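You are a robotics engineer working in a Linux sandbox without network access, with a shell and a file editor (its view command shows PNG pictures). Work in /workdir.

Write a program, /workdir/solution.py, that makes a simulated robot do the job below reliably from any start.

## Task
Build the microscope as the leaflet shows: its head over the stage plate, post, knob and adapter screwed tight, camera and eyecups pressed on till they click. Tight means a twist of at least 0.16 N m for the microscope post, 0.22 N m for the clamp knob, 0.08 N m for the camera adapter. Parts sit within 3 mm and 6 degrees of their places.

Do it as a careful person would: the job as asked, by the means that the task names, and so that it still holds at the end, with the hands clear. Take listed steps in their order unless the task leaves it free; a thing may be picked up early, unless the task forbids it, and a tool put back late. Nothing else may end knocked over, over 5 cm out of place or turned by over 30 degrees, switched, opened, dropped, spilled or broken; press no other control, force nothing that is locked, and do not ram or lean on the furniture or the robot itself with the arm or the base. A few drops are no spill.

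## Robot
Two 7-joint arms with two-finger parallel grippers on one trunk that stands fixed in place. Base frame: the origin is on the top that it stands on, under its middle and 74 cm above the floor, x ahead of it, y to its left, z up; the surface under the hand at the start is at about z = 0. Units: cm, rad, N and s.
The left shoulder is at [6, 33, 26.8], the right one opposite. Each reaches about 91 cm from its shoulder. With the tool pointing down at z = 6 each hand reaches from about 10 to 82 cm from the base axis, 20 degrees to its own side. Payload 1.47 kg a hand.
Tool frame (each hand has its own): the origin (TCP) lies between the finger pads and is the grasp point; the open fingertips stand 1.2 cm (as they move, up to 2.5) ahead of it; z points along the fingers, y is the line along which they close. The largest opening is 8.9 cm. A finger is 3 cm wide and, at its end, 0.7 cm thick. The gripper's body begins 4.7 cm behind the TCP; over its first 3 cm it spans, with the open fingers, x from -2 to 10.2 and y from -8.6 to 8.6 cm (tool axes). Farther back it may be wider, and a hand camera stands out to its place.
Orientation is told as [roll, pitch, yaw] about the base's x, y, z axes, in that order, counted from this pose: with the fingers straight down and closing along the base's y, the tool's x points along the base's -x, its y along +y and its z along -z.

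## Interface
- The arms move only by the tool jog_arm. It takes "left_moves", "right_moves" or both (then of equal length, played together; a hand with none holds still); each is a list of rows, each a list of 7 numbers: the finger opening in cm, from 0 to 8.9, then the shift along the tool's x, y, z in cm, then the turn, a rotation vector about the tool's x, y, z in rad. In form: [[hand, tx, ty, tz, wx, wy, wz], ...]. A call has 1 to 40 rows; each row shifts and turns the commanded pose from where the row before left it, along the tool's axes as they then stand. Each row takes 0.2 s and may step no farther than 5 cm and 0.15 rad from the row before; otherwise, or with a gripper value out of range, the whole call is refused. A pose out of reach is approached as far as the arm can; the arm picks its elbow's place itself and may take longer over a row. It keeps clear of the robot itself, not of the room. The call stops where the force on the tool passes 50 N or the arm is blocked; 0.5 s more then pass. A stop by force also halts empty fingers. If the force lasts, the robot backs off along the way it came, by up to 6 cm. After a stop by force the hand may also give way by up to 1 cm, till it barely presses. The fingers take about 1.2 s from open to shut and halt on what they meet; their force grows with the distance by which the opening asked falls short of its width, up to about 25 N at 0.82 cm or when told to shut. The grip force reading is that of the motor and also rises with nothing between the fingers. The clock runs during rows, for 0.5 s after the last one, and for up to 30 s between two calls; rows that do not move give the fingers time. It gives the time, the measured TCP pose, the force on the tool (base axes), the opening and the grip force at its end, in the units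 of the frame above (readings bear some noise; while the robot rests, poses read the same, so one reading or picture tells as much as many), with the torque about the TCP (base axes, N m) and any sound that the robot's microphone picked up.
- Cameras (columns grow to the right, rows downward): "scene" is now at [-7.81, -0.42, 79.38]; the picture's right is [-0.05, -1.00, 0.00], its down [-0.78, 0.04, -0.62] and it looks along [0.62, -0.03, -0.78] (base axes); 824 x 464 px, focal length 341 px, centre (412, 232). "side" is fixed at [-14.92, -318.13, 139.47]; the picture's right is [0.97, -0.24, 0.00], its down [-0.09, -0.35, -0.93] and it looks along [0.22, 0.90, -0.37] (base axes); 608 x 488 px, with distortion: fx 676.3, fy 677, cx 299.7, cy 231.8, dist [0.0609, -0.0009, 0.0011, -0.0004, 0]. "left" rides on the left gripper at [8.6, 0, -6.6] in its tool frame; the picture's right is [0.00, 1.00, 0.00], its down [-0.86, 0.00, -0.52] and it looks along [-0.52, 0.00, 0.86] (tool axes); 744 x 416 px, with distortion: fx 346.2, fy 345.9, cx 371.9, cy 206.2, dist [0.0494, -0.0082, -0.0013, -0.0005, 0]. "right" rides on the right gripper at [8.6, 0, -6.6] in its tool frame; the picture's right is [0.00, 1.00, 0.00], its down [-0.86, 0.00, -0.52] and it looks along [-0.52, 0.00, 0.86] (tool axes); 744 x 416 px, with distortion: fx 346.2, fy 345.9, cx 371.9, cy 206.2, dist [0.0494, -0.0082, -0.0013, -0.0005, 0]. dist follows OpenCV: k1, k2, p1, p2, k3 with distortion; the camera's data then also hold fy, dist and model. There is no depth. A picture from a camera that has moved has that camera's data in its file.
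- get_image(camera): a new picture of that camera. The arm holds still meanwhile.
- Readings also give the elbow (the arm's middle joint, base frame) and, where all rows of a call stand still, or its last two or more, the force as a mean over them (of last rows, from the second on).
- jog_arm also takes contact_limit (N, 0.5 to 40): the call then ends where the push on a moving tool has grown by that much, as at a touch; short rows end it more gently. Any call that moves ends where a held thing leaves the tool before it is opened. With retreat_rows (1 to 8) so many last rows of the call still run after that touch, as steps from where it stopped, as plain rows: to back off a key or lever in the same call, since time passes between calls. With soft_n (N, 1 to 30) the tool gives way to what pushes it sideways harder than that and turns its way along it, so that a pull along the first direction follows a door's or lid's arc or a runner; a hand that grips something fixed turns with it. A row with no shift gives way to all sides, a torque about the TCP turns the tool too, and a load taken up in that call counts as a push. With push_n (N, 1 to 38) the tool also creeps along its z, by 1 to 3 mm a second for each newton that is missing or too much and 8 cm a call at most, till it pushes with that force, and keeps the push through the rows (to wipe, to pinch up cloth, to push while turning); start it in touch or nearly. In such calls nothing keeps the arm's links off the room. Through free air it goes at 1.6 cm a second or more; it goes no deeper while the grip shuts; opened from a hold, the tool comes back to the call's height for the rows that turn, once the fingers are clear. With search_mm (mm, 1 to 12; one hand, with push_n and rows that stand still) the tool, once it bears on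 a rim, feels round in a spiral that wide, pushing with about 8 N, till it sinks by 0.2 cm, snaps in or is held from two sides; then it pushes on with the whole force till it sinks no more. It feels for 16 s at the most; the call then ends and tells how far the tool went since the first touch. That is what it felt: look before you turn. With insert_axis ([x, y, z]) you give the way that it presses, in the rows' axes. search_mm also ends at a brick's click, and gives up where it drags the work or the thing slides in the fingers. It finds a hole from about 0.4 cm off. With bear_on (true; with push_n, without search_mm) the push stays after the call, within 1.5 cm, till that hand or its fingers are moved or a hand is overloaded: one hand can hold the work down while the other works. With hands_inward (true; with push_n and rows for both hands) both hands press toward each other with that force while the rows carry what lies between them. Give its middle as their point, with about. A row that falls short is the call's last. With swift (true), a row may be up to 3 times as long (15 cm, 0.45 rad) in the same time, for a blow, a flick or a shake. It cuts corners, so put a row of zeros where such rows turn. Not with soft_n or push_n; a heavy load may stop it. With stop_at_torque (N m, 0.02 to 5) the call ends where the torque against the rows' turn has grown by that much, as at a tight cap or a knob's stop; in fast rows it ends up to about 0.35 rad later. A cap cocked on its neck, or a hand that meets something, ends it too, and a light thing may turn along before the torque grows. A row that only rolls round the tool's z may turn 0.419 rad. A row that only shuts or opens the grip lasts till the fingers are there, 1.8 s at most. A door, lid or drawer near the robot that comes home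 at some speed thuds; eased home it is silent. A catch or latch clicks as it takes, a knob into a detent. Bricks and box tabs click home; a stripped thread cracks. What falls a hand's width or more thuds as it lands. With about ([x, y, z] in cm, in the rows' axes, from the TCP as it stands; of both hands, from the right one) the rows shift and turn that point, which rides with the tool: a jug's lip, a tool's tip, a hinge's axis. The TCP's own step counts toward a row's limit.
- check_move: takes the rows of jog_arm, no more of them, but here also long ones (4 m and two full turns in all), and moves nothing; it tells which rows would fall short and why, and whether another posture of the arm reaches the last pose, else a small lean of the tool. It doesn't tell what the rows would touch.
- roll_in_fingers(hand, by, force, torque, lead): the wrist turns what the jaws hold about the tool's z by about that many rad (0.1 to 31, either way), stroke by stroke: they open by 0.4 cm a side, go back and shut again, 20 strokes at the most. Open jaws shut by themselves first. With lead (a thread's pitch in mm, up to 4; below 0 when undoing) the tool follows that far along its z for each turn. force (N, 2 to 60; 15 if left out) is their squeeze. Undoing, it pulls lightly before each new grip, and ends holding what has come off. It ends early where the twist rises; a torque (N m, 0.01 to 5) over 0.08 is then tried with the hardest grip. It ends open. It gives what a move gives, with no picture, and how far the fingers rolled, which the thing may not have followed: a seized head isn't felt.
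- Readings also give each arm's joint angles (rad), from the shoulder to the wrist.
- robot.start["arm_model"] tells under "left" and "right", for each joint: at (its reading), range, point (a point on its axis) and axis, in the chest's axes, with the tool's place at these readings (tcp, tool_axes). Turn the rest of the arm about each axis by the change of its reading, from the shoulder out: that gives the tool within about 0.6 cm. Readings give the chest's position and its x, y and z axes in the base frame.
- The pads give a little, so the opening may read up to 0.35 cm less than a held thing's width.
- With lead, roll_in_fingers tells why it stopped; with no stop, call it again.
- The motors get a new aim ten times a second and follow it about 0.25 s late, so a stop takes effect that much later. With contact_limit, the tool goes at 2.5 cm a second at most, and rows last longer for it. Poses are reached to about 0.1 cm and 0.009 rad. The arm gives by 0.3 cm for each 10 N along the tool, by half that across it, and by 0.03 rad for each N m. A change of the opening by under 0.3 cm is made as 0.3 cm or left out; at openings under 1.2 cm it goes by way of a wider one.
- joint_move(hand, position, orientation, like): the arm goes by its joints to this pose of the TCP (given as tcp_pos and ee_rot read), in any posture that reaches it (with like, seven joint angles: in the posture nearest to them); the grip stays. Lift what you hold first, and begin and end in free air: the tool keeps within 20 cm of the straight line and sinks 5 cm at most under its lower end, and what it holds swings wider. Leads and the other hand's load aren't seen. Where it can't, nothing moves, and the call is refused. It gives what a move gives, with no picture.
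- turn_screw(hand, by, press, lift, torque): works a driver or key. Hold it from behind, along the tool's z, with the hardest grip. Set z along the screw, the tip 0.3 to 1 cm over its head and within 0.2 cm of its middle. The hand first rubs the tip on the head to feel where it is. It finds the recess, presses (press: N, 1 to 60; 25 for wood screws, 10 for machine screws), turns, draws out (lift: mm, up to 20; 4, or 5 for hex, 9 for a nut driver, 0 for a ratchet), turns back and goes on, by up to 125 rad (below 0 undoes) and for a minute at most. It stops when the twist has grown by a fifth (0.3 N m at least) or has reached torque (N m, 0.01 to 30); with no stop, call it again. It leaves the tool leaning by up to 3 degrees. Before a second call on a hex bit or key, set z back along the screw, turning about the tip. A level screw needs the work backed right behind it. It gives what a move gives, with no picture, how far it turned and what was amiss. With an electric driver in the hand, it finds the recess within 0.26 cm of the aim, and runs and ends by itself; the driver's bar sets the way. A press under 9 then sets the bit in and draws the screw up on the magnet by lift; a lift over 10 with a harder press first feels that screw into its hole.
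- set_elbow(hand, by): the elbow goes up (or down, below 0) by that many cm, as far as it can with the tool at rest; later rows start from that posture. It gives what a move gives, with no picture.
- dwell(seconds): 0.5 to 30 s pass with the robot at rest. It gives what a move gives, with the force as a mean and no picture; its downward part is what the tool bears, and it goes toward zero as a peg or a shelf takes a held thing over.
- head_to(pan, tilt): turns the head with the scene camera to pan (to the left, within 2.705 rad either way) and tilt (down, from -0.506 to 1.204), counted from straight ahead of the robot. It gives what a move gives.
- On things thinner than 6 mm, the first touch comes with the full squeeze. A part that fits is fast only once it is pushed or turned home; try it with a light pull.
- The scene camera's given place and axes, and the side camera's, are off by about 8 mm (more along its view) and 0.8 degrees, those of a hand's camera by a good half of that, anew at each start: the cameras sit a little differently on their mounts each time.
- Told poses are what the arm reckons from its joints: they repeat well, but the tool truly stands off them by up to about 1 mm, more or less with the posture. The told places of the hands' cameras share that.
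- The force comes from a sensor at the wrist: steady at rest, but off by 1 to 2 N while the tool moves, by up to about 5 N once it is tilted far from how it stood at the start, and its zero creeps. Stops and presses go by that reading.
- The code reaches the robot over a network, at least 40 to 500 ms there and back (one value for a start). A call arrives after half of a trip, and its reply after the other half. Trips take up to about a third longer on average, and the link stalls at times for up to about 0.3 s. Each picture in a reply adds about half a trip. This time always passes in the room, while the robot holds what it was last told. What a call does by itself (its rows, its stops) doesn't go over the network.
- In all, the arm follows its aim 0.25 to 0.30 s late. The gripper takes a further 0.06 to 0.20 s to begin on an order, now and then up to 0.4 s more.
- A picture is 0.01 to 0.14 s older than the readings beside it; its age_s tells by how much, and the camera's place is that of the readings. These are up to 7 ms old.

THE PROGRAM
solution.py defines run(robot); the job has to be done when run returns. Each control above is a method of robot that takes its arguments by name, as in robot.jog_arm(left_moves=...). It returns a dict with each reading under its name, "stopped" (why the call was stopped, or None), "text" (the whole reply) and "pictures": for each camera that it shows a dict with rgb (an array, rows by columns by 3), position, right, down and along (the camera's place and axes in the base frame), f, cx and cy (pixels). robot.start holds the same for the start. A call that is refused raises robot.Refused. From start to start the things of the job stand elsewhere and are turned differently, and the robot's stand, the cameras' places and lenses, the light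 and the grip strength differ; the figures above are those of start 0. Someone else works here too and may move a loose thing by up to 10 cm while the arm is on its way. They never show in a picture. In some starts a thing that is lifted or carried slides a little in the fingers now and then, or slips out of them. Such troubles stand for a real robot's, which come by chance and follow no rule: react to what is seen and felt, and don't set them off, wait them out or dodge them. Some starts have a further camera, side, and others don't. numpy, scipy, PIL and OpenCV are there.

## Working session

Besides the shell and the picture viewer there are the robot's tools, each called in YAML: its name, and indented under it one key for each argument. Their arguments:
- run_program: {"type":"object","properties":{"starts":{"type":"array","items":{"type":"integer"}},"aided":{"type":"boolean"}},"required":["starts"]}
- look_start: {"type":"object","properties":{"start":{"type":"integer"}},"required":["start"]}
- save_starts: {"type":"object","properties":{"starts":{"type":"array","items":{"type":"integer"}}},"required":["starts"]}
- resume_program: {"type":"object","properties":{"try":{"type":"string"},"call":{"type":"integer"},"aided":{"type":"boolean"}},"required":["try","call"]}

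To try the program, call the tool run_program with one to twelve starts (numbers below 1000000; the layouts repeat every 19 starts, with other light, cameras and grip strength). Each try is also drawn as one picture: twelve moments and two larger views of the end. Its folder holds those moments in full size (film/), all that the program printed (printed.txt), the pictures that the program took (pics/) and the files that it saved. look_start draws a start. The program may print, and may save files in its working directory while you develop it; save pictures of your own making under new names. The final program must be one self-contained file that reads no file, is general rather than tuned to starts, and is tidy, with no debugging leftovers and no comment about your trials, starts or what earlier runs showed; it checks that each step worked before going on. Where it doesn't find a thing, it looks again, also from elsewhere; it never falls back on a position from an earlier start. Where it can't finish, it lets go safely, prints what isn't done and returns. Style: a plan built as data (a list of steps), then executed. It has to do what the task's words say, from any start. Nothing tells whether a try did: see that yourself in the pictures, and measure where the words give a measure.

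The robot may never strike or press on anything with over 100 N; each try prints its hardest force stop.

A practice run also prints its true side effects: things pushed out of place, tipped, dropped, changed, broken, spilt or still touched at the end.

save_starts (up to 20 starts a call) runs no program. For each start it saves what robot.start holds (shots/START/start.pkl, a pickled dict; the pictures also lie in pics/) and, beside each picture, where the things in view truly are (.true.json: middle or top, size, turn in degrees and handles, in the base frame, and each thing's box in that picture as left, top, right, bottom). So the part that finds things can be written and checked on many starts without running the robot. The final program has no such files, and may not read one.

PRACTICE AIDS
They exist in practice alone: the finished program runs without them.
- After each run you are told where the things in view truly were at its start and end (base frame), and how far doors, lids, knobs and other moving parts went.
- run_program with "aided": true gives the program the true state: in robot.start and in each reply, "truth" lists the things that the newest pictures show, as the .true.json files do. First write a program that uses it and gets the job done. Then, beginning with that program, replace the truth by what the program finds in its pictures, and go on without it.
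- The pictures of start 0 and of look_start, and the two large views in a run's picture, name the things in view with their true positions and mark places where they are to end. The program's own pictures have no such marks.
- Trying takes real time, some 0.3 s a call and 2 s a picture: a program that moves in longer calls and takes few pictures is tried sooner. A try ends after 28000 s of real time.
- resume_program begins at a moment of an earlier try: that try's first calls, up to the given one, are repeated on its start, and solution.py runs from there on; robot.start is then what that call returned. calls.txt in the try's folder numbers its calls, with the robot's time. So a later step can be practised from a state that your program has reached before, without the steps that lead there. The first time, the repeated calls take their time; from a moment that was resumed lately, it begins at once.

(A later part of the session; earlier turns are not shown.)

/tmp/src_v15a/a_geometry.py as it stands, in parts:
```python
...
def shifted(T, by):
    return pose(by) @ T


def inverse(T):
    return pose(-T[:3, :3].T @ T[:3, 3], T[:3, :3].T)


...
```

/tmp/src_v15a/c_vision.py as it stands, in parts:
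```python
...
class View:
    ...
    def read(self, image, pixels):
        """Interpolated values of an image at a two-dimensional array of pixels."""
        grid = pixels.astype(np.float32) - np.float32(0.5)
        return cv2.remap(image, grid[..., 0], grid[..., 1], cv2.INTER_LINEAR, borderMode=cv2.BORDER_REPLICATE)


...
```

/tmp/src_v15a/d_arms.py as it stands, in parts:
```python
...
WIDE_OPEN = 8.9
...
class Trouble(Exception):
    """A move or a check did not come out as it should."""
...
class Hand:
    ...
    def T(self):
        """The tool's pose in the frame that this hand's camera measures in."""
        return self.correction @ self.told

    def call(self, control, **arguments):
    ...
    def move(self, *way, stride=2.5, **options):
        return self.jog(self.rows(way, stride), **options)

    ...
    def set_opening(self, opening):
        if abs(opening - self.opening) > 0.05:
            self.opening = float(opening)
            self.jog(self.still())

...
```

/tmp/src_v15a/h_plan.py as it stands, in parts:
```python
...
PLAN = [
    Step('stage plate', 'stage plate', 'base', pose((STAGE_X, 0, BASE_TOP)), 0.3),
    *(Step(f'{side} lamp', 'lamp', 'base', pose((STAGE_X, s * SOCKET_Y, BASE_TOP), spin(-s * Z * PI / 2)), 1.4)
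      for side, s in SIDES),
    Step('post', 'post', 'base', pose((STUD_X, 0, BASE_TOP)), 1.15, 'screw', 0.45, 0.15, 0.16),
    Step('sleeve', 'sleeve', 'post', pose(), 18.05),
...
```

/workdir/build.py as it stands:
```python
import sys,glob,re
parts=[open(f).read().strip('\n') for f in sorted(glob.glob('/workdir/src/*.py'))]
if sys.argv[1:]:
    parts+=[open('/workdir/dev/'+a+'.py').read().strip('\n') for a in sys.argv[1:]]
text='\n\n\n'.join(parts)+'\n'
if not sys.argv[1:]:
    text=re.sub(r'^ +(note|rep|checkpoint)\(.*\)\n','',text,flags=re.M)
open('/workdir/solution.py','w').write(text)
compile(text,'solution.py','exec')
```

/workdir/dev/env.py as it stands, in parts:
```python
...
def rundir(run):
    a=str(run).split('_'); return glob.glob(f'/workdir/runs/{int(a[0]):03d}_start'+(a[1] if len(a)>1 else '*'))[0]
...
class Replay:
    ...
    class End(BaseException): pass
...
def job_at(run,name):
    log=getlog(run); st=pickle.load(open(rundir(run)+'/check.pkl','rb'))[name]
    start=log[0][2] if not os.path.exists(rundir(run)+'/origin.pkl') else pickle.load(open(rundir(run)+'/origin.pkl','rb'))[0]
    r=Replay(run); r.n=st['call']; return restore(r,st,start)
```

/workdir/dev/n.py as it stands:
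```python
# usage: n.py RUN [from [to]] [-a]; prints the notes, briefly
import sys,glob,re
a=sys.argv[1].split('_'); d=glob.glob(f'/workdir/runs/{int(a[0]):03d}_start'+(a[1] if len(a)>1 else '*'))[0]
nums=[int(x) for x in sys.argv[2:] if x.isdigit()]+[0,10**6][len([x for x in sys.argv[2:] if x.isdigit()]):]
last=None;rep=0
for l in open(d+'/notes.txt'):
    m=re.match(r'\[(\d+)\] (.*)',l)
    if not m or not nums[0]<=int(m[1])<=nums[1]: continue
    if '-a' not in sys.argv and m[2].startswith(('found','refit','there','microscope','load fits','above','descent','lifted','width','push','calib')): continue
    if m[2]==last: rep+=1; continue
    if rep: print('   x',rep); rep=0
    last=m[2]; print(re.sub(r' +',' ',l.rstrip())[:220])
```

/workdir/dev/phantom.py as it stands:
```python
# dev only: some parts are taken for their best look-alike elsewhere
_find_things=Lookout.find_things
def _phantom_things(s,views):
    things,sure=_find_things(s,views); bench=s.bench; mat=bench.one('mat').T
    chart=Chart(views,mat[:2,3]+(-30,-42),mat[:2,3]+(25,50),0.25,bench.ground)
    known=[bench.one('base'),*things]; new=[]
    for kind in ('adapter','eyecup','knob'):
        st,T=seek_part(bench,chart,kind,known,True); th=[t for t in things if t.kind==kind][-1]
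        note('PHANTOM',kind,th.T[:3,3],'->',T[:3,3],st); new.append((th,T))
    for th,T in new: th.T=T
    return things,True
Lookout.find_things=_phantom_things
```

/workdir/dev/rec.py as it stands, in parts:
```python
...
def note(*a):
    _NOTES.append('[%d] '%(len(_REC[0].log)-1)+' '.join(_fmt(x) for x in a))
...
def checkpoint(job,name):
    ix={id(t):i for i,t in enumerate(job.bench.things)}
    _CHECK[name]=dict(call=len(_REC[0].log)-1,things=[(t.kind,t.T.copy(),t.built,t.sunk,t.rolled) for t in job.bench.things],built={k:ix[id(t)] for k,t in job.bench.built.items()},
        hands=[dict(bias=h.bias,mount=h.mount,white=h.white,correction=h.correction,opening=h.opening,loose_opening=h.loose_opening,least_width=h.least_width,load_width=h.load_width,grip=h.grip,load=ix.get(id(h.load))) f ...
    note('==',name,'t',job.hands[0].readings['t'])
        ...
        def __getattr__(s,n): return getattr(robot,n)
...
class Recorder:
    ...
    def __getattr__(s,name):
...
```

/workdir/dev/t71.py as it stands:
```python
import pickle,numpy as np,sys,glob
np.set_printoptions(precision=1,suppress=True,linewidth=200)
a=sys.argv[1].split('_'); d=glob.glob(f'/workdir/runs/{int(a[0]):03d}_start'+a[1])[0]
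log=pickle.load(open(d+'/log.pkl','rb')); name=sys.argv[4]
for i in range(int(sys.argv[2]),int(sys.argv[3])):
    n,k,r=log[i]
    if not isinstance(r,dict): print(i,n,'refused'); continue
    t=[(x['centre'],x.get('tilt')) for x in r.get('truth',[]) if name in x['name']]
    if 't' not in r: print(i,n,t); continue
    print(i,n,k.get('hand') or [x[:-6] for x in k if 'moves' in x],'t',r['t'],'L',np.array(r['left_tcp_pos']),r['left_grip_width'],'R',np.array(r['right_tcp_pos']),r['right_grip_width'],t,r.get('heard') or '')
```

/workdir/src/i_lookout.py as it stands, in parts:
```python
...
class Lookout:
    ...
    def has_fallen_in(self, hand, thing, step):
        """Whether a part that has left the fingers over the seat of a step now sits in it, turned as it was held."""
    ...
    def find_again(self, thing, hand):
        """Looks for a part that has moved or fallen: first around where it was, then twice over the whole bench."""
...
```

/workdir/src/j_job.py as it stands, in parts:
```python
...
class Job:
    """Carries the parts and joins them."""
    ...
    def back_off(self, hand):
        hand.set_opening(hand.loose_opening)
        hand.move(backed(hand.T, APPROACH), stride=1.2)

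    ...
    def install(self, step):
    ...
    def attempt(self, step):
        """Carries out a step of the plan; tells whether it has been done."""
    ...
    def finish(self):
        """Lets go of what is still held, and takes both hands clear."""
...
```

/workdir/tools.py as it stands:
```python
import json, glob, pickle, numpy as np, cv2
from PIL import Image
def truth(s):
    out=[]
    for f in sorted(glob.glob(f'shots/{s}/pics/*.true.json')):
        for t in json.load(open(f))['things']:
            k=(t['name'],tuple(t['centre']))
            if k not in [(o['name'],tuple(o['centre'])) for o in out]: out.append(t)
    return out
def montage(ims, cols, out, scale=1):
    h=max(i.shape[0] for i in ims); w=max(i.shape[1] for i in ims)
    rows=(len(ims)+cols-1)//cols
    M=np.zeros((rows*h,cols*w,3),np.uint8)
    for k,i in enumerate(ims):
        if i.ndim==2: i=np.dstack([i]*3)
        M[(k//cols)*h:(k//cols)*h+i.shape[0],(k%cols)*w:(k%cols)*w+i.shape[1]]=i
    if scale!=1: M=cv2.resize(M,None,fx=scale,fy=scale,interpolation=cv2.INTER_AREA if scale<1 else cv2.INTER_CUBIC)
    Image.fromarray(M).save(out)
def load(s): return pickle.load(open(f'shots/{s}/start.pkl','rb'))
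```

```bash
cd /workdir && cat dev/env.py dev/t72.py
```

```text
import sys,glob,os; os.chdir('/workdir'); sys.path.insert(0,'/workdir'); sys.path.insert(0,'/workdir/dev')
from tools import *
for _f in sorted(glob.glob('src/*.py')): exec(compile(open(_f).read(),_f,'exec'))
np.set_printoptions(precision=2,suppress=True,linewidth=200)
def overlay(v,items,size=400,pad=14,centre=None):
    O=[(Outline(v,S,T),T) for S,T in items]; pts=[o.locate(T)[0] for o,T in O if len(o.points)]
    if not pts: return np.zeros((size,size,3),np.uint8)
    at=np.vstack(pts)
    lo=np.maximum(at.min(0)-pad,0).astype(int); hi=np.minimum(at.max(0)+pad,v.size).astype(int); k=size/max(hi-lo)
    im=cv2.resize((255*(v.raw[lo[1]:hi[1],lo[0]:hi[0]]/255.)**0.6).astype(np.uint8),None,fx=k,fy=k,interpolation=cv2.INTER_CUBIC)
    for p in at: cv2.circle(im,tuple((((p-lo)*k-0.5)*16).astype(int)),12,(255,40,0),-1,cv2.LINE_AA,4)
    return im
def rundir(run):
    a=str(run).split('_'); return glob.glob(f'/workdir/runs/{int(a[0]):03d}_start'+(a[1] if len(a)>1 else '*'))[0]
def getlog(run):
    d=rundir(run); log=pickle.load(open(d+'/log.pkl','rb'))
    files=sorted(f for f in glob.glob(d+'/pics/*.png') if not os.path.basename(f).startswith('000_')); files.sort(key=lambda f:int(os.path.basename(f).split('_')[0])); k=0
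    k=len(files)-sum(len(r['pictures']) for n,a,r in log[1:] if isinstance(r,dict) and r.get('pictures'))
    class Lazy(dict):
        def __missing__(s,key):
            if key=='rgb': return np.array(Image.open(s['file']).convert('RGB'))
            raise KeyError(key)
    for c,p in list((log[0][2].get('pictures') or {}).items()): log[0][2]['pictures'][c]=Lazy(p,file=f'{d}/pics/000_{c}.png')
    for name,a,rep in log[1:]:
        if isinstance(rep,dict) and rep.get('pictures'):
            for c,p in list(rep['pictures'].items()):
                rep['pictures'][c]=Lazy(p,file=files[k]); assert files[k].endswith(c+'.png'),(files[k],c); k+=1
    return log
def start_of(run): return int(rundir(run).split('start')[-1])
class Replay:
    class Refused(Exception): pass
    class End(BaseException): pass
    def __init__(s,run,upto=None): s.log=getlog(run); s.start=s.log[0][2]; s.n=0; s.upto=upto or len(s.log)-1
    def __getattr__(s,name):
        def call(**k):
            s.n+=1
            if s.n>s.upto: raise s.End('end')
            nm,a,rep=s.log[s.n]
            if nm!=name: raise s.End(f'diverged at {s.n}: {name} vs {nm}')
            if isinstance(rep,str): raise s.Refused(rep)
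            return rep
        return call
def pics_of(log): return [(i,a['camera'],rep['pictures'][a['camera']],rep) for i,(n,a,rep) in enumerate(log) if n=='get_image']

SURVEYS=['6_0']+[f'7_{s}' for s in range(20,31)]+[f'8_{s}' for s in range(32,38)]
NAMES={'stage plate':'stage plate','spot lamp':'lamp','spacer sleeve':'sleeve','focus arm':'focus arm','microscope head':'head','eyepiece':'eyepiece','microscope post':'post','clamp knob':'knob','eyecup':'eyecup','camera adapter':'adapter','microscope camera':'camera','microscope leaflet':'leaflet','microscope base':'base'}
def survey_data(run):
    log=getlog(run); r=Replay(run); readings=dict(r.start); hands={s:Hand(r,s,readings) for s in('left','right')}; views={'left':[],'right':[]}
    tr=truth(start_of(run)%19); b=[t for t in tr if 'base' in t['name']][0]['centre']
    for i,c,p,rep in pics_of(log)[:14]:
        v=View(p); v.tool=v.told@inverse(CAMERA_MOUNT); v.screens=[s.moved(v.tool) for s in finger_solids(8.9)]; views[c].append(v)
    for c,h in hands.items():
        base,st=calibrate(h,views[c][:3],pose((b[0]+1,b[1]-1,0.7)))
        for v in views[c][3:]: v.set_mount(h.mount); v.set_white(h.white)
    return list(hands.values()),views,base,tr

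exec(open('dev/rec.py').read().split('class Recorder')[0])
def note(*a): print(*[_fmt(x) for x in a])
def checkpoint(job,name): pass
def job_at(run,name):
    log=getlog(run); st=pickle.load(open(rundir(run)+'/check.pkl','rb'))[name]
    start=log[0][2] if not os.path.exists(rundir(run)+'/origin.pkl') else pickle.load(open(rundir(run)+'/origin.pkl','rb'))[0]
    r=Replay(run); r.n=st['call']; return restore(r,st,start)
from env import *
import env
run=sys.argv[1]
r=Replay(run)
class Stop(BaseException): pass
env.note=lambda *a:None
exec(open('/workdir/dev/phantom.py').read(),env.__dict__) if len(sys.argv)>2 else None
old=Job.come_near
def come_near(s,hand,thing,T,grip,width,lead):
    try: return old(s,hand,thing,T,grip,width,lead)
    except NoWay:
        poses=alike(thing.kind,T); b=s.bench; tools=poses@grip
        [res]=access(b,[hand],tools,width,lead,[thing]); print('call',r.n,'cost',res.cost)
        for o in (width,width+0.8,width+1.4): print('open',o,[float(b.gripper_room(backed(tools,d),o,[thing])[0].round(2)) for d in (0,1,2.2,4,7)])
        print('lead',[float(b.gripper_room(shifted(tools,lead*k),width,[thing])[0].round(2)) for k in (0,.25,.5,.75,1)])
        q,c=b.postures(hand,tools); print('post',q,c,b.arm_room(hand,q,b.other(hand).berth))
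        for t in (backed(tools,APPROACH),shifted(tools,lead)):
            q2,c=b.postures(hand,t,q); print('post',q2,c,b.arm_room(hand,q2,b.other(hand).berth),b.arm_room(hand,q2))
        j=res.shut_joints if hand.load else res.open_joints; ok=np.isfinite(res.cost)
        if ok.any(): print('travel room',b.travel_room(hand,j[ok]),'now',b.travel_room(hand,hand.joints[None]))
        raise Stop
Job.come_near=come_near
job=Job(r)
try:
    job.lookout.survey(r.start['pictures']['scene'])
    for step in PLAN: job.attempt(step)
except Stop: pass
```

```bash
cd /workdir && cat > dev/t74.py <<'E'
# usage: t74.py RUN CHECKPOINT CALL : replays from a checkpoint up to a call, stores checkpoint 'at'
from env import *
import env
run,name,upto=sys.argv[1],sys.argv[2],int(sys.argv[3])
job=job_at(run,name); robot=job.hands[0].robot
rp=robot.__getattr__('n') 
import gc
R=[o for o in gc.get_objects() if isinstance(o,Replay)][0]; R.upto=upto
try: job.install([s for s in PLAN if s.name==name][0])
except Replay.End as e: print('end',e,R.n)
ns=dict(env.__dict__); exec(open('dev/rec.py').read().split('class Recorder')[0],ns)
class L: log=[0]*(upto+1)
ns['_REC'][0]=L
ns['checkpoint'](job,'at')
c=pickle.load(open(rundir(run)+'/check.pkl','rb')); c['at']=ns['_CHECK']['at']; pickle.dump(c,open(rundir(run)+'/check.pkl','wb'))
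print([ (h.load and h.load.kind) for h in job.hands], job.joining and job.joining.side)
E
python3 dev/t74.py 056_157 'left lamp' 106 2>&1 | tail -8
```

```text
load lamp [0.01 0.01 0.02] [ 0.01 -0.01 -0.  ] sight -0.11 0.44
sight [-0.01 -0.14 -0.01] 0.35
sight [-0.01 -0.15 -0.02] 0.35
above  [-0.02 -0.01  1.91] [ 0.7  0.9 -1. ] 3.35 
TROUBLE the lamp has slipped stopped in row 10 (right hand): the force on the tool changed by as much as was asked; the commanded pose now lies on the row's line, as far along as the tool got ['', '']
Setback with the left lamp: the lamp has slipped.
end end 107
[None, None] right
```

```bash
cd /workdir && python3 - <<'E'
s=open('dev/t74.py').read()
s=s.replace("try: job.install","""_rec=Job.recover
def recover(s,step):
    if R.n>=upto: raise Replay.End('at recover')
    _rec(s,step)
Job.recover=recover
try: job.install""")
open('dev/t74.py','w').write(s)
E
python3 dev/t74.py 056_157 'left lamp' 106 2>&1 | tail -2
cat > dev/main_at.py <<'E'
def go(job,name):
    job.joining=job.hands[1]
    for step in PLAN[1:3]:
        checkpoint(job,step.name); print(step.name, job.attempt(step))
    job.finish()
E
python3 dev/resume.py 056_157 at main_at
```

```text
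end at recover 106
[None, 'lamp'] right
056_start157 call 106 refused before 0 t 239.8
```

resume_program:
  try: "056_start157"
  call: 106
  aided: true

```text
start 157: the program ran to its end; ended at 427 s after 111 calls; force stops 0; side effects: none; picture: runs/058_start157/film.png
truly, at the start (base frame, cm): stage plate middle [39.9, 20.4, 1.1], turned -103.0 degrees; spot lamp middle [62.9, -23.4, 1.5], turned 15.0 degrees; spot lamp middle [67.0, -29.9, 1.2], turned 105.0 degrees; spacer sleeve middle [57.8, -22.1, 6.2], turned -29.0 degrees; focus arm middle [45.9, -23.5, 3.7], turned 90.0 degrees; microscope head middle [39.1, -37.5, 6.6], turned -87.0 degrees; eyepiece middle [39.7, 12.3, 3.2], turned 140.0 degrees; eyepiece middle [48.0, 11.5, 3.2], turned 90.0 degrees; microscope post middle [51.3, 5.1, 2.4], turned 90.0 degrees; clamp knob middle [51.5, 31.1, 1.0], turned -125.0 degrees; eyecup middle [54.7, 11.5, 1.5], turned 90.0 degrees; eyecup middle [61.5, 11.5, 1.5], turned 90.0 degrees; camera adapter middle [68.8, -7.0, 1.9], turned 100.0 degrees; microscope camera middle [60.1, 25.0, 2.4], turned -21.0 degrees; microscope leaflet middle [23.2, 0.3, 13.3], turned 89.0 degrees; microscope base middle [51.5, -8.0, 2.2], turned 90.0 degrees
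truly, at the end (base frame, cm): stage plate middle [52.1, -8.0, 2.7], turned -132.0 degrees; spot lamp middle [52.1, -3.1, 6.1], turned -90.0 degrees; spot lamp middle [52.1, -13.0, 6.1], turned 90.0 degrees; spacer sleeve middle [57.8, -22.1, 6.2], turned -29.0 degrees; focus arm middle [45.9, -23.5, 3.7], turned 90.0 degrees; microscope head middle [39.1, -37.5, 6.6], turned -87.0 degrees; eyepiece middle [39.7, 12.3, 3.2], turned 140.0 degrees; eyepiece middle [48.0, 11.5, 3.2], turned 90.0 degrees; microscope post middle [51.3, 5.2, 2.4], turned 90.0 degrees; clamp knob middle [51.5, 31.1, 1.0], turned -125.0 degrees; eyecup middle [54.7, 11.5, 1.5], turned 90.0 degrees; eyecup middle [61.5, 11.5, 1.5], turned 90.0 degrees; camera adapter middle [68.8, -7.0, 1.9], turned 100.0 degrees; microscope camera middle [59.7, 24.5, 2.6], turned -32.0 degrees
left lamp True
right lamp True
cpu 16
```

```bash
cd /workdir && python3 dev/n.py 058_157 | cut -c1-200; python3 dev/t71.py 058_157 0 30 'spot lamp' | cut -c1-220
```

```text
[0] == left lamp t 239.80
[15] leg lamp 1.19 right 0 1.00 [52.08 -1.59 2.3 ] True
   x 1
[29] load lamp [0.02 0.01 0.02] [ 0.01 -0.01 -0.01] sight -0.11 0.52
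[32] load lamp [-0. 0.1 0. ] [ 0.05 -0.03 -0.04] sight -0.11 0.52
[33] == left lamp hover t 289.40
[34] load lamp [-0.01 0.02 -0.01] [ 0. -0. 0.] sight -0.10 0.45
[34] sight [-0.01 -0.03 0.01] 0.51
[34] sight [-0.01 -0.03 0.01] 0.52
[37] press [0.01 0.04 1.01] [-0.3 -0.2 0.1] 1.79
[38] press [0.02 0.04 0.63] [ 0. -0.1 0. ] 1.79
[39] press [0.02 0.02 0.27] [ 0. 0. -0.1] 1.79
[46] seated left lamp [-0.03 0.06 0.02] [0.77 3.13 0.75] 0.60
[46] == right lamp t 306.00
[46] leg lamp 9.78 right 16 1.00 [47.5 19.41 1.31] False
[52] leg lamp 10.08 right 36 2.00 [47.5 19.41 1.31] False
[61] load lamp [-0.02 -0.01 -0.02] [0. 0.01 0. ] sight 0.02 0.54
[65] load lamp [ 0. -0.01 0. ] [-0. 0. 0.] sight 0.04 0.48
[68] put down [ 0.07 0.02 -0.08] [-0.7 -0.1 1.1]
[70] leg lamp 3.28 left 6 0.00 [ 51.96 -14.45 2.3 ] True
[79] leg lamp 3.13 left 6 0.00 [ 51.96 -14.45 2.3 ] True
[89] load lamp [-0.12 -0.01 -0.17] [-0. -0. 0.] sight -0.10 0.45
[93] load lamp [0.03 0.01 0.04] [ 0. -0.02 -0. ] sight 0.18 0.47
[94] == right lamp hover t 385.40
[95] load lamp [-0. 0.01 -0. ] [ 0. -0. -0.] sight 0.16 0.53
[95] sight [ 0.01 0.06 -0.02] 0.43
[95] sight [ 0.02 0.06 -0.02] 0.62
[98] press [-0.03 -0.06 0.49] [0.4 0.9 4. ] 1.20
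[99] search [-0.1 0.13 0.32] [4.4 3.1 8. ] 1.20
[100] eased [-0.09 0.14 0.34] [5.2 1.1 2.3] 1.20
[109] seated right lamp [-0.02 -0.06 0.1 ] [-0.68 3.28 -1.34] 0.59
0 start [] t 239.8 L [33.  29.9 42. ] 7.2 R [50.7 -4.3  9.2] 0.0 [([50.9, -1.2, 6.4], 8), ([67.0, -29.9, 1.2], 96)] 
1 jog_arm ['right'] t 242.1 L [33.  29.9 42. ] 7.2 R [50.6 -4.3  9.2] 0.0 [([50.9, -1.1, 6.4], 9), ([67.0, -29.9, 1.2], 96)] 
2 jog_arm ['right'] t 243.8 L [33.  29.9 42. ] 7.2 R [50.6 -4.   9.2] 4.73 [([50.7, -1.6, 6.1], 3), ([67.0, -29.8, 1.2], 96)] 
3 jog_arm ['right'] t 245.7 L [33.  29.9 42. ] 7.2 R [ 50.5 -10.6  11.8] 4.73 [([50.7, -1.6, 6.1], 3), ([67.0, -29.8, 1.2], 96)] 
4 jog_arm ['right'] t 247.4 L [33.  29.9 42. ] 7.2 R [ 50.6 -10.6  11.8] 8.89 [([50.7, -1.6, 6.1], 3), ([67.0, -29.8, 1.2], 96)] 
5 joint_move right t 249.2 L [33. 30. 42.] 7.2 R [47.5 -5.  13.6] 8.89 [([50.7, -1.6, 6.1], 3), ([67.0, -29.8, 1.2], 96)] 
6 joint_move right t 250.7 L [33. 30. 42.] 7.2 R [50.7 -1.6 18.8] 8.89 [([50.7, -1.6, 6.1], 3), ([67.0, -29.8, 1.2], 96)] 
7 get_image [([50.7, -1.6, 6.1], 3), ([67.0, -29.8, 1.2], 96)]
8 joint_move right t 253.3 L [33.  29.9 42. ] 7.2 R [53.4  0.  18.4] 8.89 [([50.7, -1.6, 6.1], 3), ([67.0, -29.8, 1.2], 96)] 
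9 joint_move right t 255.5 L [33.  29.9 42. ] 7.2 R [55.5  1.2 17.5] 8.89 [([50.7, -1.6, 6.1], 3), ([67.0, -29.8, 1.2], 96)] 
10 get_image [([50.7, -1.6, 6.1], 3), ([67.0, -29.8, 1.2], 96)]
11 joint_move right t 257.2 L [33.  29.9 42. ] 7.2 R [58.8 -3.8 22.7] 8.89 [([50.7, -1.6, 6.1], 3), ([67.0, -29.8, 1.2], 96)] 
12 get_image [([50.7, -1.6, 6.1], 3), ([67.0, -29.8, 1.2], 96)]
13 joint_move right t 259.6 L [33.  29.9 42. ] 7.2 R [ 55.8 -10.4  23.3] 8.89 [([50.7, -1.6, 6.1], 3), ([67.0, -29.8, 1.2], 96)] 
14 joint_move right t 261.5 L [33.  29.9 42. ] 7.2 R [ 51.4 -16.5  22.7] 8.89 [([50.7, -1.6, 6.1], 3), ([67.0, -29.8, 1.2], 96)] 
15 get_image [([50.7, -1.6, 6.1], 3), ([67.0, -29.8, 1.2], 96)]
16 joint_move right t 264.7 L [33.  29.9 42. ] 7.2 R [52.4 -4.5 18.4] 8.89 [([50.7, -1.6, 6.1], 3), ([67.0, -29.8, 1.2], 96)] 
17 get_image [([50.7, -1.6, 6.1], 3), ([67.0, -29.8, 1.2], 96)]
18 joint_move right t 268.0 L [33.  29.9 42. ] 7.2 R [52.5 -1.6 18.4] 8.89 [([50.7, -1.6, 6.1], 3), ([67.0, -29.8, 1.2], 96)] 
19 joint_move right t 270.0 L [33. 30. 42.] 7.2 R [52.4  1.2 18.3] 8.89 [([50.7, -1.6, 6.1], 3), ([67.0, -29.8, 1.2], 96)] 
20 get_image [([50.7, -1.6, 6.1], 3), ([67.0, -29.8, 1.2], 96)]
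21 jog_arm ['right'] t 272.7 L [33.  29.9 42. ] 7.2 R [52.4  1.2 18.3] 3.25 [([50.7, -1.6, 6.1], 3), ([67.0, -29.8, 1.2], 96)] 
22 joint_move right t 274.8 L [33.  29.9 42. ] 7.2 R [49.2 -1.7 17. ] 3.25 [([50.7, -1.6, 6.1], 3), ([67.0, -29.8, 1.2], 96)] 
23 get_image [([50.7, -1.6, 6.1], 3), ([67.0, -29.8, 1.2], 96)]
24 jog_arm ['right'] t 277.3 L [33.  29.9 42. ] 7.2 R [49.6 -1.6 13.4] 3.25 [([50.7, -1.6, 6.1], 3), ([67.0, -29.8, 1.2], 96)] 
25 jog_arm ['right'] t 279.4 L [33. 30. 42.] 7.2 R [49.7 -1.7 10. ] 3.25 [([50.7, -1.6, 6.1], 3), ([67.0, -29.8, 1.2], 96)] 
26 get_image [([50.7, -1.6, 6.1], 3), ([67.0, -29.8, 1.2], 96)]
27 jog_arm ['right'] t 281.1 L [33.  29.9 42. ] 7.2 R [49.7 -1.7 10. ] 1.79 [([50.7, -1.7, 6.1], 3), ([67.0, -29.8, 1.2], 96)] 
28 jog_arm ['right'] t 283.0 L [33.  29.9 42. ] 7.2 R [49.5 -1.7 12.9] 1.79 [([50.5, -1.7, 8.9], 3), ([67.0, -29.8, 1.2], 96)] 
29 get_image [([50.5, -1.7, 8.9], 3), ([67.0, -29.8, 1.2], 96)]
```

```bash
cd /workdir
cat > dev/sab2.py <<'E'
# dev only: lets go of a part halfway into its seat now and then, to practise the recovery
_SAB=dict(rng=None,done=set())
_lower=Job.lower
def _sab_lower(s,hand,step,goal):
    rng=_SAB['rng']=_SAB['rng'] or np.random.default_rng(int(abs(hand.T[0,3])*1000))
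    first=step.name not in _SAB['done']; _SAB['done'].add(step.name)
    if first and rng.random()<0.6:
        axis=goal[:3,2]
        hand.move(shifted(goal,axis*(step.depth+0.4))@hand.grip,stride=0.5,contact_limit=4)
        hand.move(shifted(goal,axis*max(step.catch,step.depth-min(step.depth*0.6,3.0) if step.depth<5 else 3))@hand.grip,stride=0.3,contact_limit=4,soft_n=1.5)
        note('SABOTAGE',hand.load.kind,(inverse(goal)@hand.T@inverse(hand.grip))[:3,3])
        # the fingers can't shut on nothing here, so they are opened and drawn back first
        o=hand.loose_opening
        hand.call('jog_arm',**{hand.side+'_moves':[[o,0,0,0,0,0,0]]})
        thing,hand.load=hand.load,None
        thing.T,thing.sunk,thing.dropped=hand.T@inverse(hand.grip),0.0,True
        hand.opening=o; s.back_off(hand); hand.set_opening(WIDE_OPEN)
        ok=s.lookout.has_fallen_in(hand,thing,step); note('FALLEN IN',ok)
        if not ok: s.lookout.find_again(thing,hand)
        raise Trouble('sabotage')
    return _lower(s,hand,step,goal)
Job.lower=_sab_lower
E
python3 build.py sab2 rec
```

```text
(no output)
```

run_program:
  starts: [157,154,162,140]
  aided: true

```text
start 157: the program ran to its end; ended at 215 s after 103 calls; force stops 0; side effects: none; picture: runs/059_start157/film.png
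truly, at the start (base frame, cm): stage plate middle [39.9, 20.4, 1.1], turned -103.0 degrees; spot lamp middle [62.9, -23.4, 1.5], turned 15.0 degrees; spot lamp middle [67.0, -29.9, 1.2], turned 105.0 degrees; spacer sleeve middle [57.8, -22.1, 6.2], turned -29.0 degrees; focus arm middle [45.9, -23.5, 3.7], turned 90.0 degrees; microscope head middle [39.1, -37.5, 6.6], turned -87.0 degrees; eyepiece middle [39.7, 12.3, 3.2], turned 140.0 degrees; eyepiece middle [48.0, 11.5, 3.2], turned 90.0 degrees; microscope post middle [51.3, 5.1, 2.4], turned 90.0 degrees; clamp knob middle [51.5, 31.1, 1.0], turned -125.0 degrees; eyecup middle [54.7, 11.5, 1.5], turned 90.0 degrees; eyecup middle [61.5, 11.5, 1.5], turned 90.0 degrees; camera adapter middle [68.8, -7.0, 1.9], turned 100.0 degrees; microscope camera middle [60.1, 25.0, 2.4], turned -21.0 degrees; microscope leaflet middle [23.2, 0.3, 13.3], turned 89.0 degrees; microscope base middle [51.5, -8.0, 2.2], turned 90.0 degrees
truly, at the end (base frame, cm): stage plate middle [52.2, -8.0, 2.7], turned -121.0 degrees; spot lamp middle [62.9, -23.4, 1.5], turned 15.0 degrees; spot lamp middle [67.0, -29.9, 1.2], turned 106.0 degrees; spacer sleeve middle [57.8, -22.1, 6.2], turned -29.0 degrees; focus arm middle [45.9, -23.5, 3.7], turned 90.0 degrees; microscope head middle [39.1, -37.5, 6.6], turned -87.0 degrees; eyepiece middle [39.7, 12.3, 3.2], turned 140.0 degrees; eyepiece middle [48.0, 11.5, 3.2], turned 90.0 degrees; microscope post middle [51.3, 5.1, 2.4], turned 90.0 degrees; clamp knob middle [51.5, 31.1, 1.0], turned -125.0 degrees; eyecup middle [54.7, 11.5, 1.5], turned 90.0 degrees; eyecup middle [61.5, 11.5, 1.5], turned 90.0 degrees; camera adapter middle [68.8, -7.0, 1.9], turned 100.0 degrees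; microscope camera middle [60.1, 25.0, 2.4], turned -22.0 degrees
Setback with the stage plate: the stage plate has slipped.
Setback with the stage plate: the fingers find no way to it.
Setback with the stage plate: the fingers find no way to it.
Setback with the stage plate: the fingers find no way to it.
Given up on the stage plate: the fingers find no way to it.
Not done: stage plate, left lamp, right lamp, post, sleeve, focus arm, clamp knob, focus arm over the stage, head, camera adapter, head over the stage, camera, left eyepiece, right eyepiece, head straight, left eyecup, right eyecup, head straight at the end.
cpu 79

start 154: the program ran to its end; ended at 847 s after 439 calls; force stops 0; side effects: none; picture: runs/059_start154/film.png
truly, at the start (base frame, cm): stage plate middle [63.6, 40.8, 0.4], turned -37.0 degrees; spot lamp middle [68.2, -22.1, 0.8], turned 145.0 degrees; spot lamp middle [66.4, -12.6, 1.4], turned 153.0 degrees; spacer sleeve middle [61.5, -13.5, 6.2], turned 90.0 degrees; focus arm middle [45.9, -13.5, 3.7], turned 90.0 degrees; microscope head middle [44.0, -25.3, 6.6], turned -17.0 degrees; eyepiece middle [41.5, 21.5, 3.2], turned 90.0 degrees; eyepiece middle [48.0, 21.5, 3.2], turned 90.0 degrees; microscope post middle [51.3, 15.2, 2.4], turned 90.0 degrees; clamp knob middle [42.2, 37.4, 1.0], turned -158.0 degrees; eyecup middle [54.7, 21.5, 1.5], turned 90.0 degrees; eyecup middle [62.5, 21.0, 1.5], turned 121.0 degrees; camera adapter middle [59.6, 28.2, 2.6], turned 67.0 degrees; microscope camera middle [43.3, 27.9, 2.6], turned -70.0 degrees; microscope base middle [51.5, 2.0, 2.2], turned 90.0 degrees; work tray middle [51.5, 2.0, 1.1], turned 90.0 degrees
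truly, at the end (base frame, cm): stage plate middle [52.1, 2.0, 2.7], turned -24.0 degrees; spot lamp middle [52.1, 7.0, 6.1], turned -90.0 degrees; spot lamp middle [53.4, -2.4, 6.6], turned 93.0 degrees; spacer sleeve middle [61.5, -13.5, 6.2], turned 90.0 degrees; focus arm middle [45.9, -13.5, 3.7], turned 90.0 degrees; microscope head middle [44.0, -25.3, 6.6], turned -17.0 degrees; eyepiece middle [41.5, 21.5, 3.2], turned 90.0 degrees; eyepiece middle [48.0, 21.5, 3.2], turned 90.0 degrees; microscope post middle [51.3, 15.2, 2.4], turned 90.0 degrees; clamp knob middle [42.2, 37.4, 1.0], turned -158.0 degrees; eyecup middle [54.7, 21.5, 1.5], turned 90.0 degrees; eyecup middle [62.5, 21.0, 1.5], turned 121.0 degrees; camera adapter middle [59.6, 28.2, 2.6], turned 67.0 degrees; microscope camera middle [43.3, 27.9, 2.6], turned -70.0 degrees
truly, parts that move: postal box right front ear turns from 90 (shut) to 0 (open) degrees: -0 at the start, -0 to -0 on the way, -0 at the end; postal box inner wall turns from 90 (shut) to 0 (open) degrees: 0 at the start, 0 to 0 on the way, 0 at the end
Setback with the left lamp: sabotage.
Setback with the right lamp: the lamp is not to be found.
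Setback with the right lamp: the lamp is not to be found.
Setback with the right lamp: the lamp is not to be found.
Given up on the right lamp: the lamp is not to be found.
Not done: right lamp, post, sleeve, focus arm, clamp knob, focus arm over the stage, head, camera adapter, head over the stage, camera, left eyepiece, right eyepiece, head straight, left eyecup, right eyecup, head straight at the end.
cpu 179

start 162: the program ran to its end; ended at 2086 s after 1076 calls; force stops 0; side effects: none; picture: runs/059_start162/film.png
truly, at the start (base frame, cm): stage plate middle [35.6, 31.1, 0.9], turned -60.0 degrees; spot lamp middle [57.4, -28.9, 1.4], turned 161.0 degrees; spot lamp middle [67.3, -30.4, 1.2], turned 64.0 degrees; spacer sleeve middle [58.7, -11.9, 6.2], turned -166.0 degrees; focus arm middle [45.9, -13.5, 3.7], turned 90.0 degrees; microscope head middle [43.5, -25.0, 6.6], turned -168.0 degrees; eyepiece middle [41.5, 21.5, 3.2], turned 90.0 degrees; eyepiece middle [48.0, 21.5, 3.2], turned 90.0 degrees; microscope post middle [51.3, 15.1, 2.4], turned 90.0 degrees; clamp knob middle [68.3, 11.0, 1.0], turned -57.0 degrees; eyecup middle [54.7, 21.5, 1.5], turned 90.0 degrees; eyecup middle [61.5, 21.5, 1.5], turned 90.0 degrees; camera adapter middle [68.8, 3.1, 1.9], turned 107.0 degrees; microscope camera middle [52.3, 34.9, 2.4], turned -150.0 degrees; microscope leaflet middle [19.9, -3.6, 13.3], turned 81.0 degrees; microscope base middle [51.5, 2.0, 2.2], turned 90.0 degrees
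truly, at the end (base frame, cm): stage plate middle [51.9, 2.1, 2.7], turned -109.0 degrees; spot lamp middle [52.0, 7.0, 6.1], turned -91.0 degrees; spot lamp middle [51.9, -2.9, 6.1], turned 89.0 degrees; spacer sleeve middle [43.5, 2.2, 7.8], turned 143.0 degrees; focus arm middle [48.4, 2.2, 16.3], turned 90.0 degrees; microscope head middle [54.1, 2.1, 17.0], turned 89.0 degrees; eyepiece middle [59.2, -1.0, 22.4], turned 173.0 degrees; eyepiece middle [59.3, 5.1, 22.4], turned 142.0 degrees; microscope post middle [43.5, 2.2, 11.4], turned -141.0 degrees; clamp knob middle [43.5, 2.2, 20.2], turned -164.0 degrees; eyecup middle [61.1, -1.1, 24.2], turned 74.0 degrees; eyecup middle [61.2, 5.1, 24.2], turned 90.0 degrees; camera adapter middle [51.9, 2.2, 21.8], turned 91.0 degrees; microscope camera middle [51.9, 2.2, 24.8], turned 79.0 degrees
Setback with the stage plate: the stage plate has slipped.
Setback with the post: sabotage.
Setback with the sleeve: sabotage.
Setback with the focus arm: sabotage.
Setback with the head: the head has slipped.
Setback with the head: sabotage.
Setback with the camera adapter: sabotage.
Setback with the camera: sabotage.
Setback with the left eyepiece: sabotage.
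Setback with the left eyecup: sabotage.
Setback with the right eyecup: the fingers missed the eyecup.
The microscope is built.
cpu 192

start 140: the program ran to its end; ended at 1863 s after 1015 calls; force stops 0; side effects: none; picture: runs/059_start140/film.png
truly, at the start (base frame, cm): stage plate middle [47.3, 37.9, 0.4], turned -98.0 degrees; spot lamp middle [63.4, -21.3, 1.5], turned 102.0 degrees; spot lamp middle [69.4, -1.5, 0.8], turned -135.0 degrees; spacer sleeve middle [62.7, -10.9, 6.2], turned -154.0 degrees; focus arm middle [45.9, -13.5, 3.7], turned 90.0 degrees; microscope head middle [41.2, -27.5, 6.6], turned 158.0 degrees; eyepiece middle [41.5, 21.5, 3.2], turned 90.0 degrees; eyepiece middle [48.0, 21.5, 3.2], turned 90.0 degrees; microscope post middle [51.3, 15.1, 2.4], turned 90.0 degrees; clamp knob middle [57.2, 35.0, 1.4], turned -129.0 degrees; eyecup middle [54.7, 21.5, 1.5], turned 90.0 degrees; eyecup middle [63.0, 20.5, 1.5], turned -145.0 degrees; camera adapter middle [69.4, 14.4, 1.9], turned 167.0 degrees; microscope camera middle [67.5, 33.2, 2.3], turned -13.0 degrees; microscope leaflet middle [21.0, -2.6, 13.3], turned 93.0 degrees; microscope base middle [51.5, 2.0, 2.2], turned 90.0 degrees
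truly, at the end (base frame, cm): stage plate middle [51.9, 2.1, 2.7], turned -99.0 degrees; spot lamp middle [51.9, -2.9, 6.1], turned 89.0 degrees; spot lamp middle [52.0, 7.0, 6.1], turned -91.0 degrees; spacer sleeve middle [43.6, 2.2, 7.8], turned -120.0 degrees; focus arm middle [48.4, 2.2, 16.3], turned 90.0 degrees; microscope head middle [54.1, 2.1, 17.0], turned 89.0 degrees; eyepiece middle [59.3, -1.0, 22.4], turned 178.0 degrees; eyepiece middle [59.3, 5.1, 22.3], turned 132.0 degrees; microscope post middle [43.5, 2.2, 11.4], turned -177.0 degrees; clamp knob middle [43.5, 2.2, 20.2], turned 56.0 degrees; eyecup middle [61.3, -1.0, 24.1], turned 116.0 degrees; eyecup middle [61.2, 5.1, 24.2], turned -124.0 degrees; camera adapter middle [51.9, 2.1, 21.8], turned -164.0 degrees; microscope camera middle [51.9, 2.1, 24.8], turned 30.0 degrees
Setback with the left lamp: sabotage.
Setback with the right lamp: the lamp is not seen between the fingers.
Setback with the right lamp: sabotage.
Setback with the post: sabotage.
Setback with the head: sabotage.
Setback with the camera: the camera has slipped.
Setback with the left eyepiece: sabotage.
Setback with the left eyecup: sabotage.
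Setback with the right eyecup: sabotage.
The microscope is built.
cpu 214
```

```bash
cd /workdir && python3 dev/n.py 059_157 45 | cut -c1-200 | head -40; python3 dev/t71.py 059_157 56 90 'stage plate' | cut -c1-200
```

```text
[46] == stage plate t 101.60
[46] leg stage plate 2.90 left 0 0.00 [52.02 -8.02 2.3 ] True
[54] leg stage plate 2.72 left 0 0.00 [52.02 -8.02 2.3 ] True
[63] load stage plate [-0.03 -0. -0.05] [-0.01 0. 0. ] sight 0.02 0.63
[67] load stage plate [ 0. -0. 0.01] [0. 0. 0.] sight 0.03 0.67
[68] == stage plate hover t 151.90
[69] load stage plate [0. 0. 0.] [ 0. -0. 0.] sight 0.03 0.53
[69] sight [-0.03 0.02 0.06] 0.58
   x 1
[71] STOP jog_arm stopped in row 1 (left hand): the held thing left the tool; the commanded pose is now the measured one
[71] TROUBLE the stage plate has slipped stopped in row 1 (left hand): the held thing left the tool; the commanded pose is now the measured one ['', '']
[72] STOP jog_arm stopped in row 3 (left hand): the held thing left the tool; the commanded pose is now the measured one
[86] leg stage plate 2.82 right 0 0.00 [52. -8.02 2.34] True
[94] leg stage plate inf
[94] TROUBLE the fingers find no way to it None ['', '']
[94] leg stage plate inf
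   x 1
[97] TROUBLE the fingers find no way to it None ['', '']
[97] leg stage plate inf
   x 1
[101] TROUBLE the fingers find no way to it None ['', '']
56 joint_move left t 135.2 L [39.6 20.7 10.2] 7.2 R [ 33. -50.  42.] 8.89 [([39.9, 20.4, 1.1], 0)] 
57 get_image [([39.9, 20.4, 1.1], 0)]
58 jog_arm ['left'] t 137.8 L [39.6 20.4  6.5] 7.2 R [ 33. -50.  42.] 8.89 [([39.9, 20.4, 1.1], 0)] 
59 jog_arm ['left'] t 139.9 L [39.7 20.4  3.1] 7.2 R [ 33. -50.  42.] 8.89 [([39.9, 20.4, 1.1], 0)] 
60 get_image [([39.9, 20.4, 1.1], 0)]
61 jog_arm ['left'] t 142.3 L [39.7 20.5  3.1] 5.77 R [ 33. -50.  42.] 8.89 [([39.9, 20.4, 1.1], 0)] 
62 jog_arm ['left'] t 145.0 L [39.7 20.4  8.1] 5.77 R [ 33. -50.  42.] 8.89 [([39.9, 20.4, 6.1], 0)] 
63 get_image [([39.9, 20.4, 6.1], 0)]
64 joint_move left t 146.8 L [39.8 20.4 16.2] 5.77 R [ 33. -50.  42.] 8.89 [([40.0, 20.3, 14.2], 0)] 
65 joint_move left t 148.4 L [48.7  7.  15.6] 5.72 R [ 33.  -50.1  42. ] 8.89 [([48.8, 6.9, 13.6], 0)] 
66 joint_move left t 149.8 L [52.  -8.1  9.1] 5.72 R [ 33.  -50.1  42. ] 8.89 [([52.1, -8.1, 7.1], 1)] 
67 get_image [([52.1, -8.2, 7.0], 1)]
68 jog_arm ['left'] t 151.9 L [52.1 -7.9  6.6] 5.72 R [ 33. -50.  42.] 8.89 [([52.2, -8.0, 4.5], 1)] 
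69 get_image [([52.2, -8.0, 4.5], 1)]
70 jog_arm ['left'] t 153.7 L [52.1 -8.1  5.4] 5.67 R [ 33. -50.  42.] 8.89 [([52.2, -8.1, 3.2], 1)] 
71 jog_arm ['left'] t 154.4 L [51.3 -8.9  5.8] 2.99 R [ 33. -50.  42.] 8.89 [([52.2, -8.0, 2.9], 5)] 
72 jog_arm ['left'] t 155.4 L [51.8 -8.4  5.5] 0.0 R [ 33. -50.  42.] 8.89 [([52.2, -8.0, 2.7], 0)] 
73 jog_arm ['left'] t 157.3 L [51.9 -8.4  5.5] 7.15 R [ 33. -50.  42.] 8.89 [([52.2, -8.0, 2.7], 0)] 
74 jog_arm ['left'] t 159.2 L [51.8 -8.3 12.6] 7.15 R [ 33. -50.  42.] 8.89 [([52.2, -8.0, 2.7], 0)] 
75 jog_arm ['left'] t 160.5 L [51.8 -8.3 12.6] 8.89 R [ 33. -50.  42.] 8.89 [([52.2, -8.0, 2.7], 0)] 
76 joint_move left t 161.9 L [53.7 -9.  21.1] 8.89 R [ 33. -50.  42.] 8.89 [([52.2, -8.0, 2.7], 0)] 
77 get_image [([52.2, -8.0, 2.7], 0)]
78 joint_move left t 163.4 L [53.7 -8.9 29. ] 8.89 R [ 33. -50.  42.] 8.89 [([52.2, -8.0, 2.7], 0)] 
79 joint_move left t 165.3 L [ 48.7 -11.4  23.5] 8.89 R [ 33. -50.  42.] 8.89 [([52.2, -8.0, 2.7], 0)] 
80 joint_move left t 167.2 L [ 43.6 -13.   18.4] 8.89 R [ 33. -50.  42.] 8.89 [([52.2, -8.0, 2.7], 0)] 
81 get_image [([52.2, -8.0, 2.7], 0)]
82 joint_move left t 169.1 L [ 47.2 -15.4  22.7] 8.89 R [ 33. -50.  42.] 8.89 [([52.2, -8.0, 2.7], 0)] 
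83 get_image [([52.2, -8.0, 2.7], 0)]
84 joint_move left t 171.7 L [ 53.4 -10.   22.7] 8.89 R [ 33. -50.  42.] 8.89 [([52.2, -8.0, 2.7], 0)] 
85 joint_move left t 173.9 L [58.8 -3.8 22.6] 8.89 R [ 33. -50.  42.] 8.89 [([52.2, -8.0, 2.7], 0)] 
86 get_image [([52.2, -8.0, 2.7], 0)]
87 joint_move left t 176.9 L [50.4 16.1 38.2] 8.89 R [ 33. -50.  42.] 8.89 [([52.2, -8.0, 2.7], 0)] 
88 joint_move left t 178.5 L [33.  29.9 42. ] 8.89 R [ 33. -50.  42.] 8.89 [([52.2, -8.0, 2.7], 0)] 
89 joint_move right t 180.9 L [33.1 29.9 42. ] 8.89 R [ 50.9 -35.5  30.1] 8.89 [([52.2, -8.0, 2.7], 0)] 
```

```bash
cd /workdir && python3 dev/n.py 059_154 100 | cut -c1-220 | head -70
```

```text
[100] load lamp [0.01 0. 0.01] [ 0. -0.01 -0. ] sight -0.09 0.62
[103] put down [ 0.08 -0.01 0.04] [-0.2 0.1 2.3]
[105] leg lamp 7.16 right 6 0.00 [52.14 8.54 2.27] True
[110] leg lamp 7.60 right 6 0.00 [52.14 8.54 2.27] True
[120] load lamp [-0.02 0.02 -0.08] [ 0. -0. -0.] sight -0.27 0.36
[125] load lamp [ 0.01 -0. -0. ] [-0. 0. 0.] sight -0.26 0.40
[126] == left lamp hover t 245.80
[127] load lamp [ 0. -0.01 0. ] [-0. 0. 0.] sight -0.22 0.38
[127] sight [ 0.05 0.02 -0. ] 0.42
[127] sight [ 0.04 0.03 -0. ] 0.47
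[129] SABOTAGE lamp [0.01 0.01 1.24]
[140] FALLEN IN True
[140] TROUBLE sabotage None ['', '']
[145] leg lamp 1.19 right 0 1.00 [52.08 8.51 2.28] True
   x 1
[159] load lamp [0.02 0.01 0.02] [-0.01 -0.01 0. ] sight -0.13 0.49
[162] load lamp [-0. 0.01 -0. ] [ 0. -0.01 0. ] sight -0.17 0.56
[163] == left lamp hover t 299.50
[164] load lamp [-0.01 0.03 -0.01] [0.01 0.01 0. ] sight -0.12 0.51
[164] sight [-0.02 0.02 0.02] 0.55
   x 1
[167] press [-0.09 0.02 0.11] [-1.3 -1.1 3.6] 1.80
[174] seated left lamp [-0.07 0.03 0.05] [ 0.26 3.56 -0.02] 0.66
[174] == right lamp t 315.10
[174] leg lamp 13.54 right 75 4.00 [ 61.26 -38.22 0.61] False
[180] leg lamp 12.00 right 27 1.50 [ 55.91 -45.26 0.61] False
[192] load lamp [-0.01 0.01 -0.02] [ 0. -0.02 0. ] sight -0.12 0.52
[197] load lamp [ 0. -0. 0.] [ 0. -0. 0.] sight -0.07 0.48
[200] put down [-0.05 -0.05 0.05] [1.1 0.3 1.2]
[202] leg lamp 3.56 right 7 0.00 [52.15 -4.3 2.29] True
[207] leg lamp 3.62 right 7 0.00 [52.15 -4.3 2.29] True
[217] load lamp [0.05 0.01 0.06] [-0. -0.02 0. ] sight 0.01 0.65
[222] load lamp [ 0.08 -0.01 -0.04] [-0. -0.02 0.01] sight -0.31 0.45
[223] == right lamp hover t 407.40
[224] load lamp [0.02 0. 0.03] [-0. -0.03 0. ] sight -0.17 0.45
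[224] sight [-0.06 0.05 -0.05] 0.56
[224] sight [ 0.07 0.03 -0.1 ] 0.56
[226] SABOTAGE lamp [-0.01 0.01 1.51]
[236] FALLEN IN False
[244] seek lamp [[ 0.45 -0.89 0. ] / [50.58 4.84 4.1 ]] 0.12
[267] seek lamp [[ -0.3 0.87 0.4 ] / [ 73.41 -23.43 0.14]] 0.05
[296] seek lamp [[-0.98 -0. 0.19] / [79.07 5.97 1.68]] 0.10
[296] TROUBLE the lamp is not to be found None ['', '']
[306] leg lamp inf
[310] seek lamp [[-0.3 -0.94 -0.16] / [36.04 2.72 3.93]] 0.19
[317] seek lamp [[ 0.27 -0.22 0.94] / [52.19 2.24 2.75]] 0.18
[339] seek lamp [[ -0.98 -0.03 0.18] / [ 79.29 -11.72 1.71]] 0.08
[368] seek lamp [[-0.12 0.99 -0.01] / [73.37 0.8 0.63]] 0.04
[368] TROUBLE the lamp is not to be found None ['', '']
[368] leg lamp inf
[377] seek lamp [[-0.91 0.14 0.39] / [56.54 -5.27 2.53]] 0.19
[385] seek lamp [[ 0.19 -0.97 0.15] / [51.98 5.08 2.35]] 0.16
[407] seek lamp [[ -0.98 -0.03 0.18] / [ 79.91 -11.67 1.65]] 0.08
[436] seek lamp [[-0.98 0.04 0.2 ] / [79.29 11.47 1.56]] 0.08
[436] TROUBLE the lamp is not to be found None ['', '']
```

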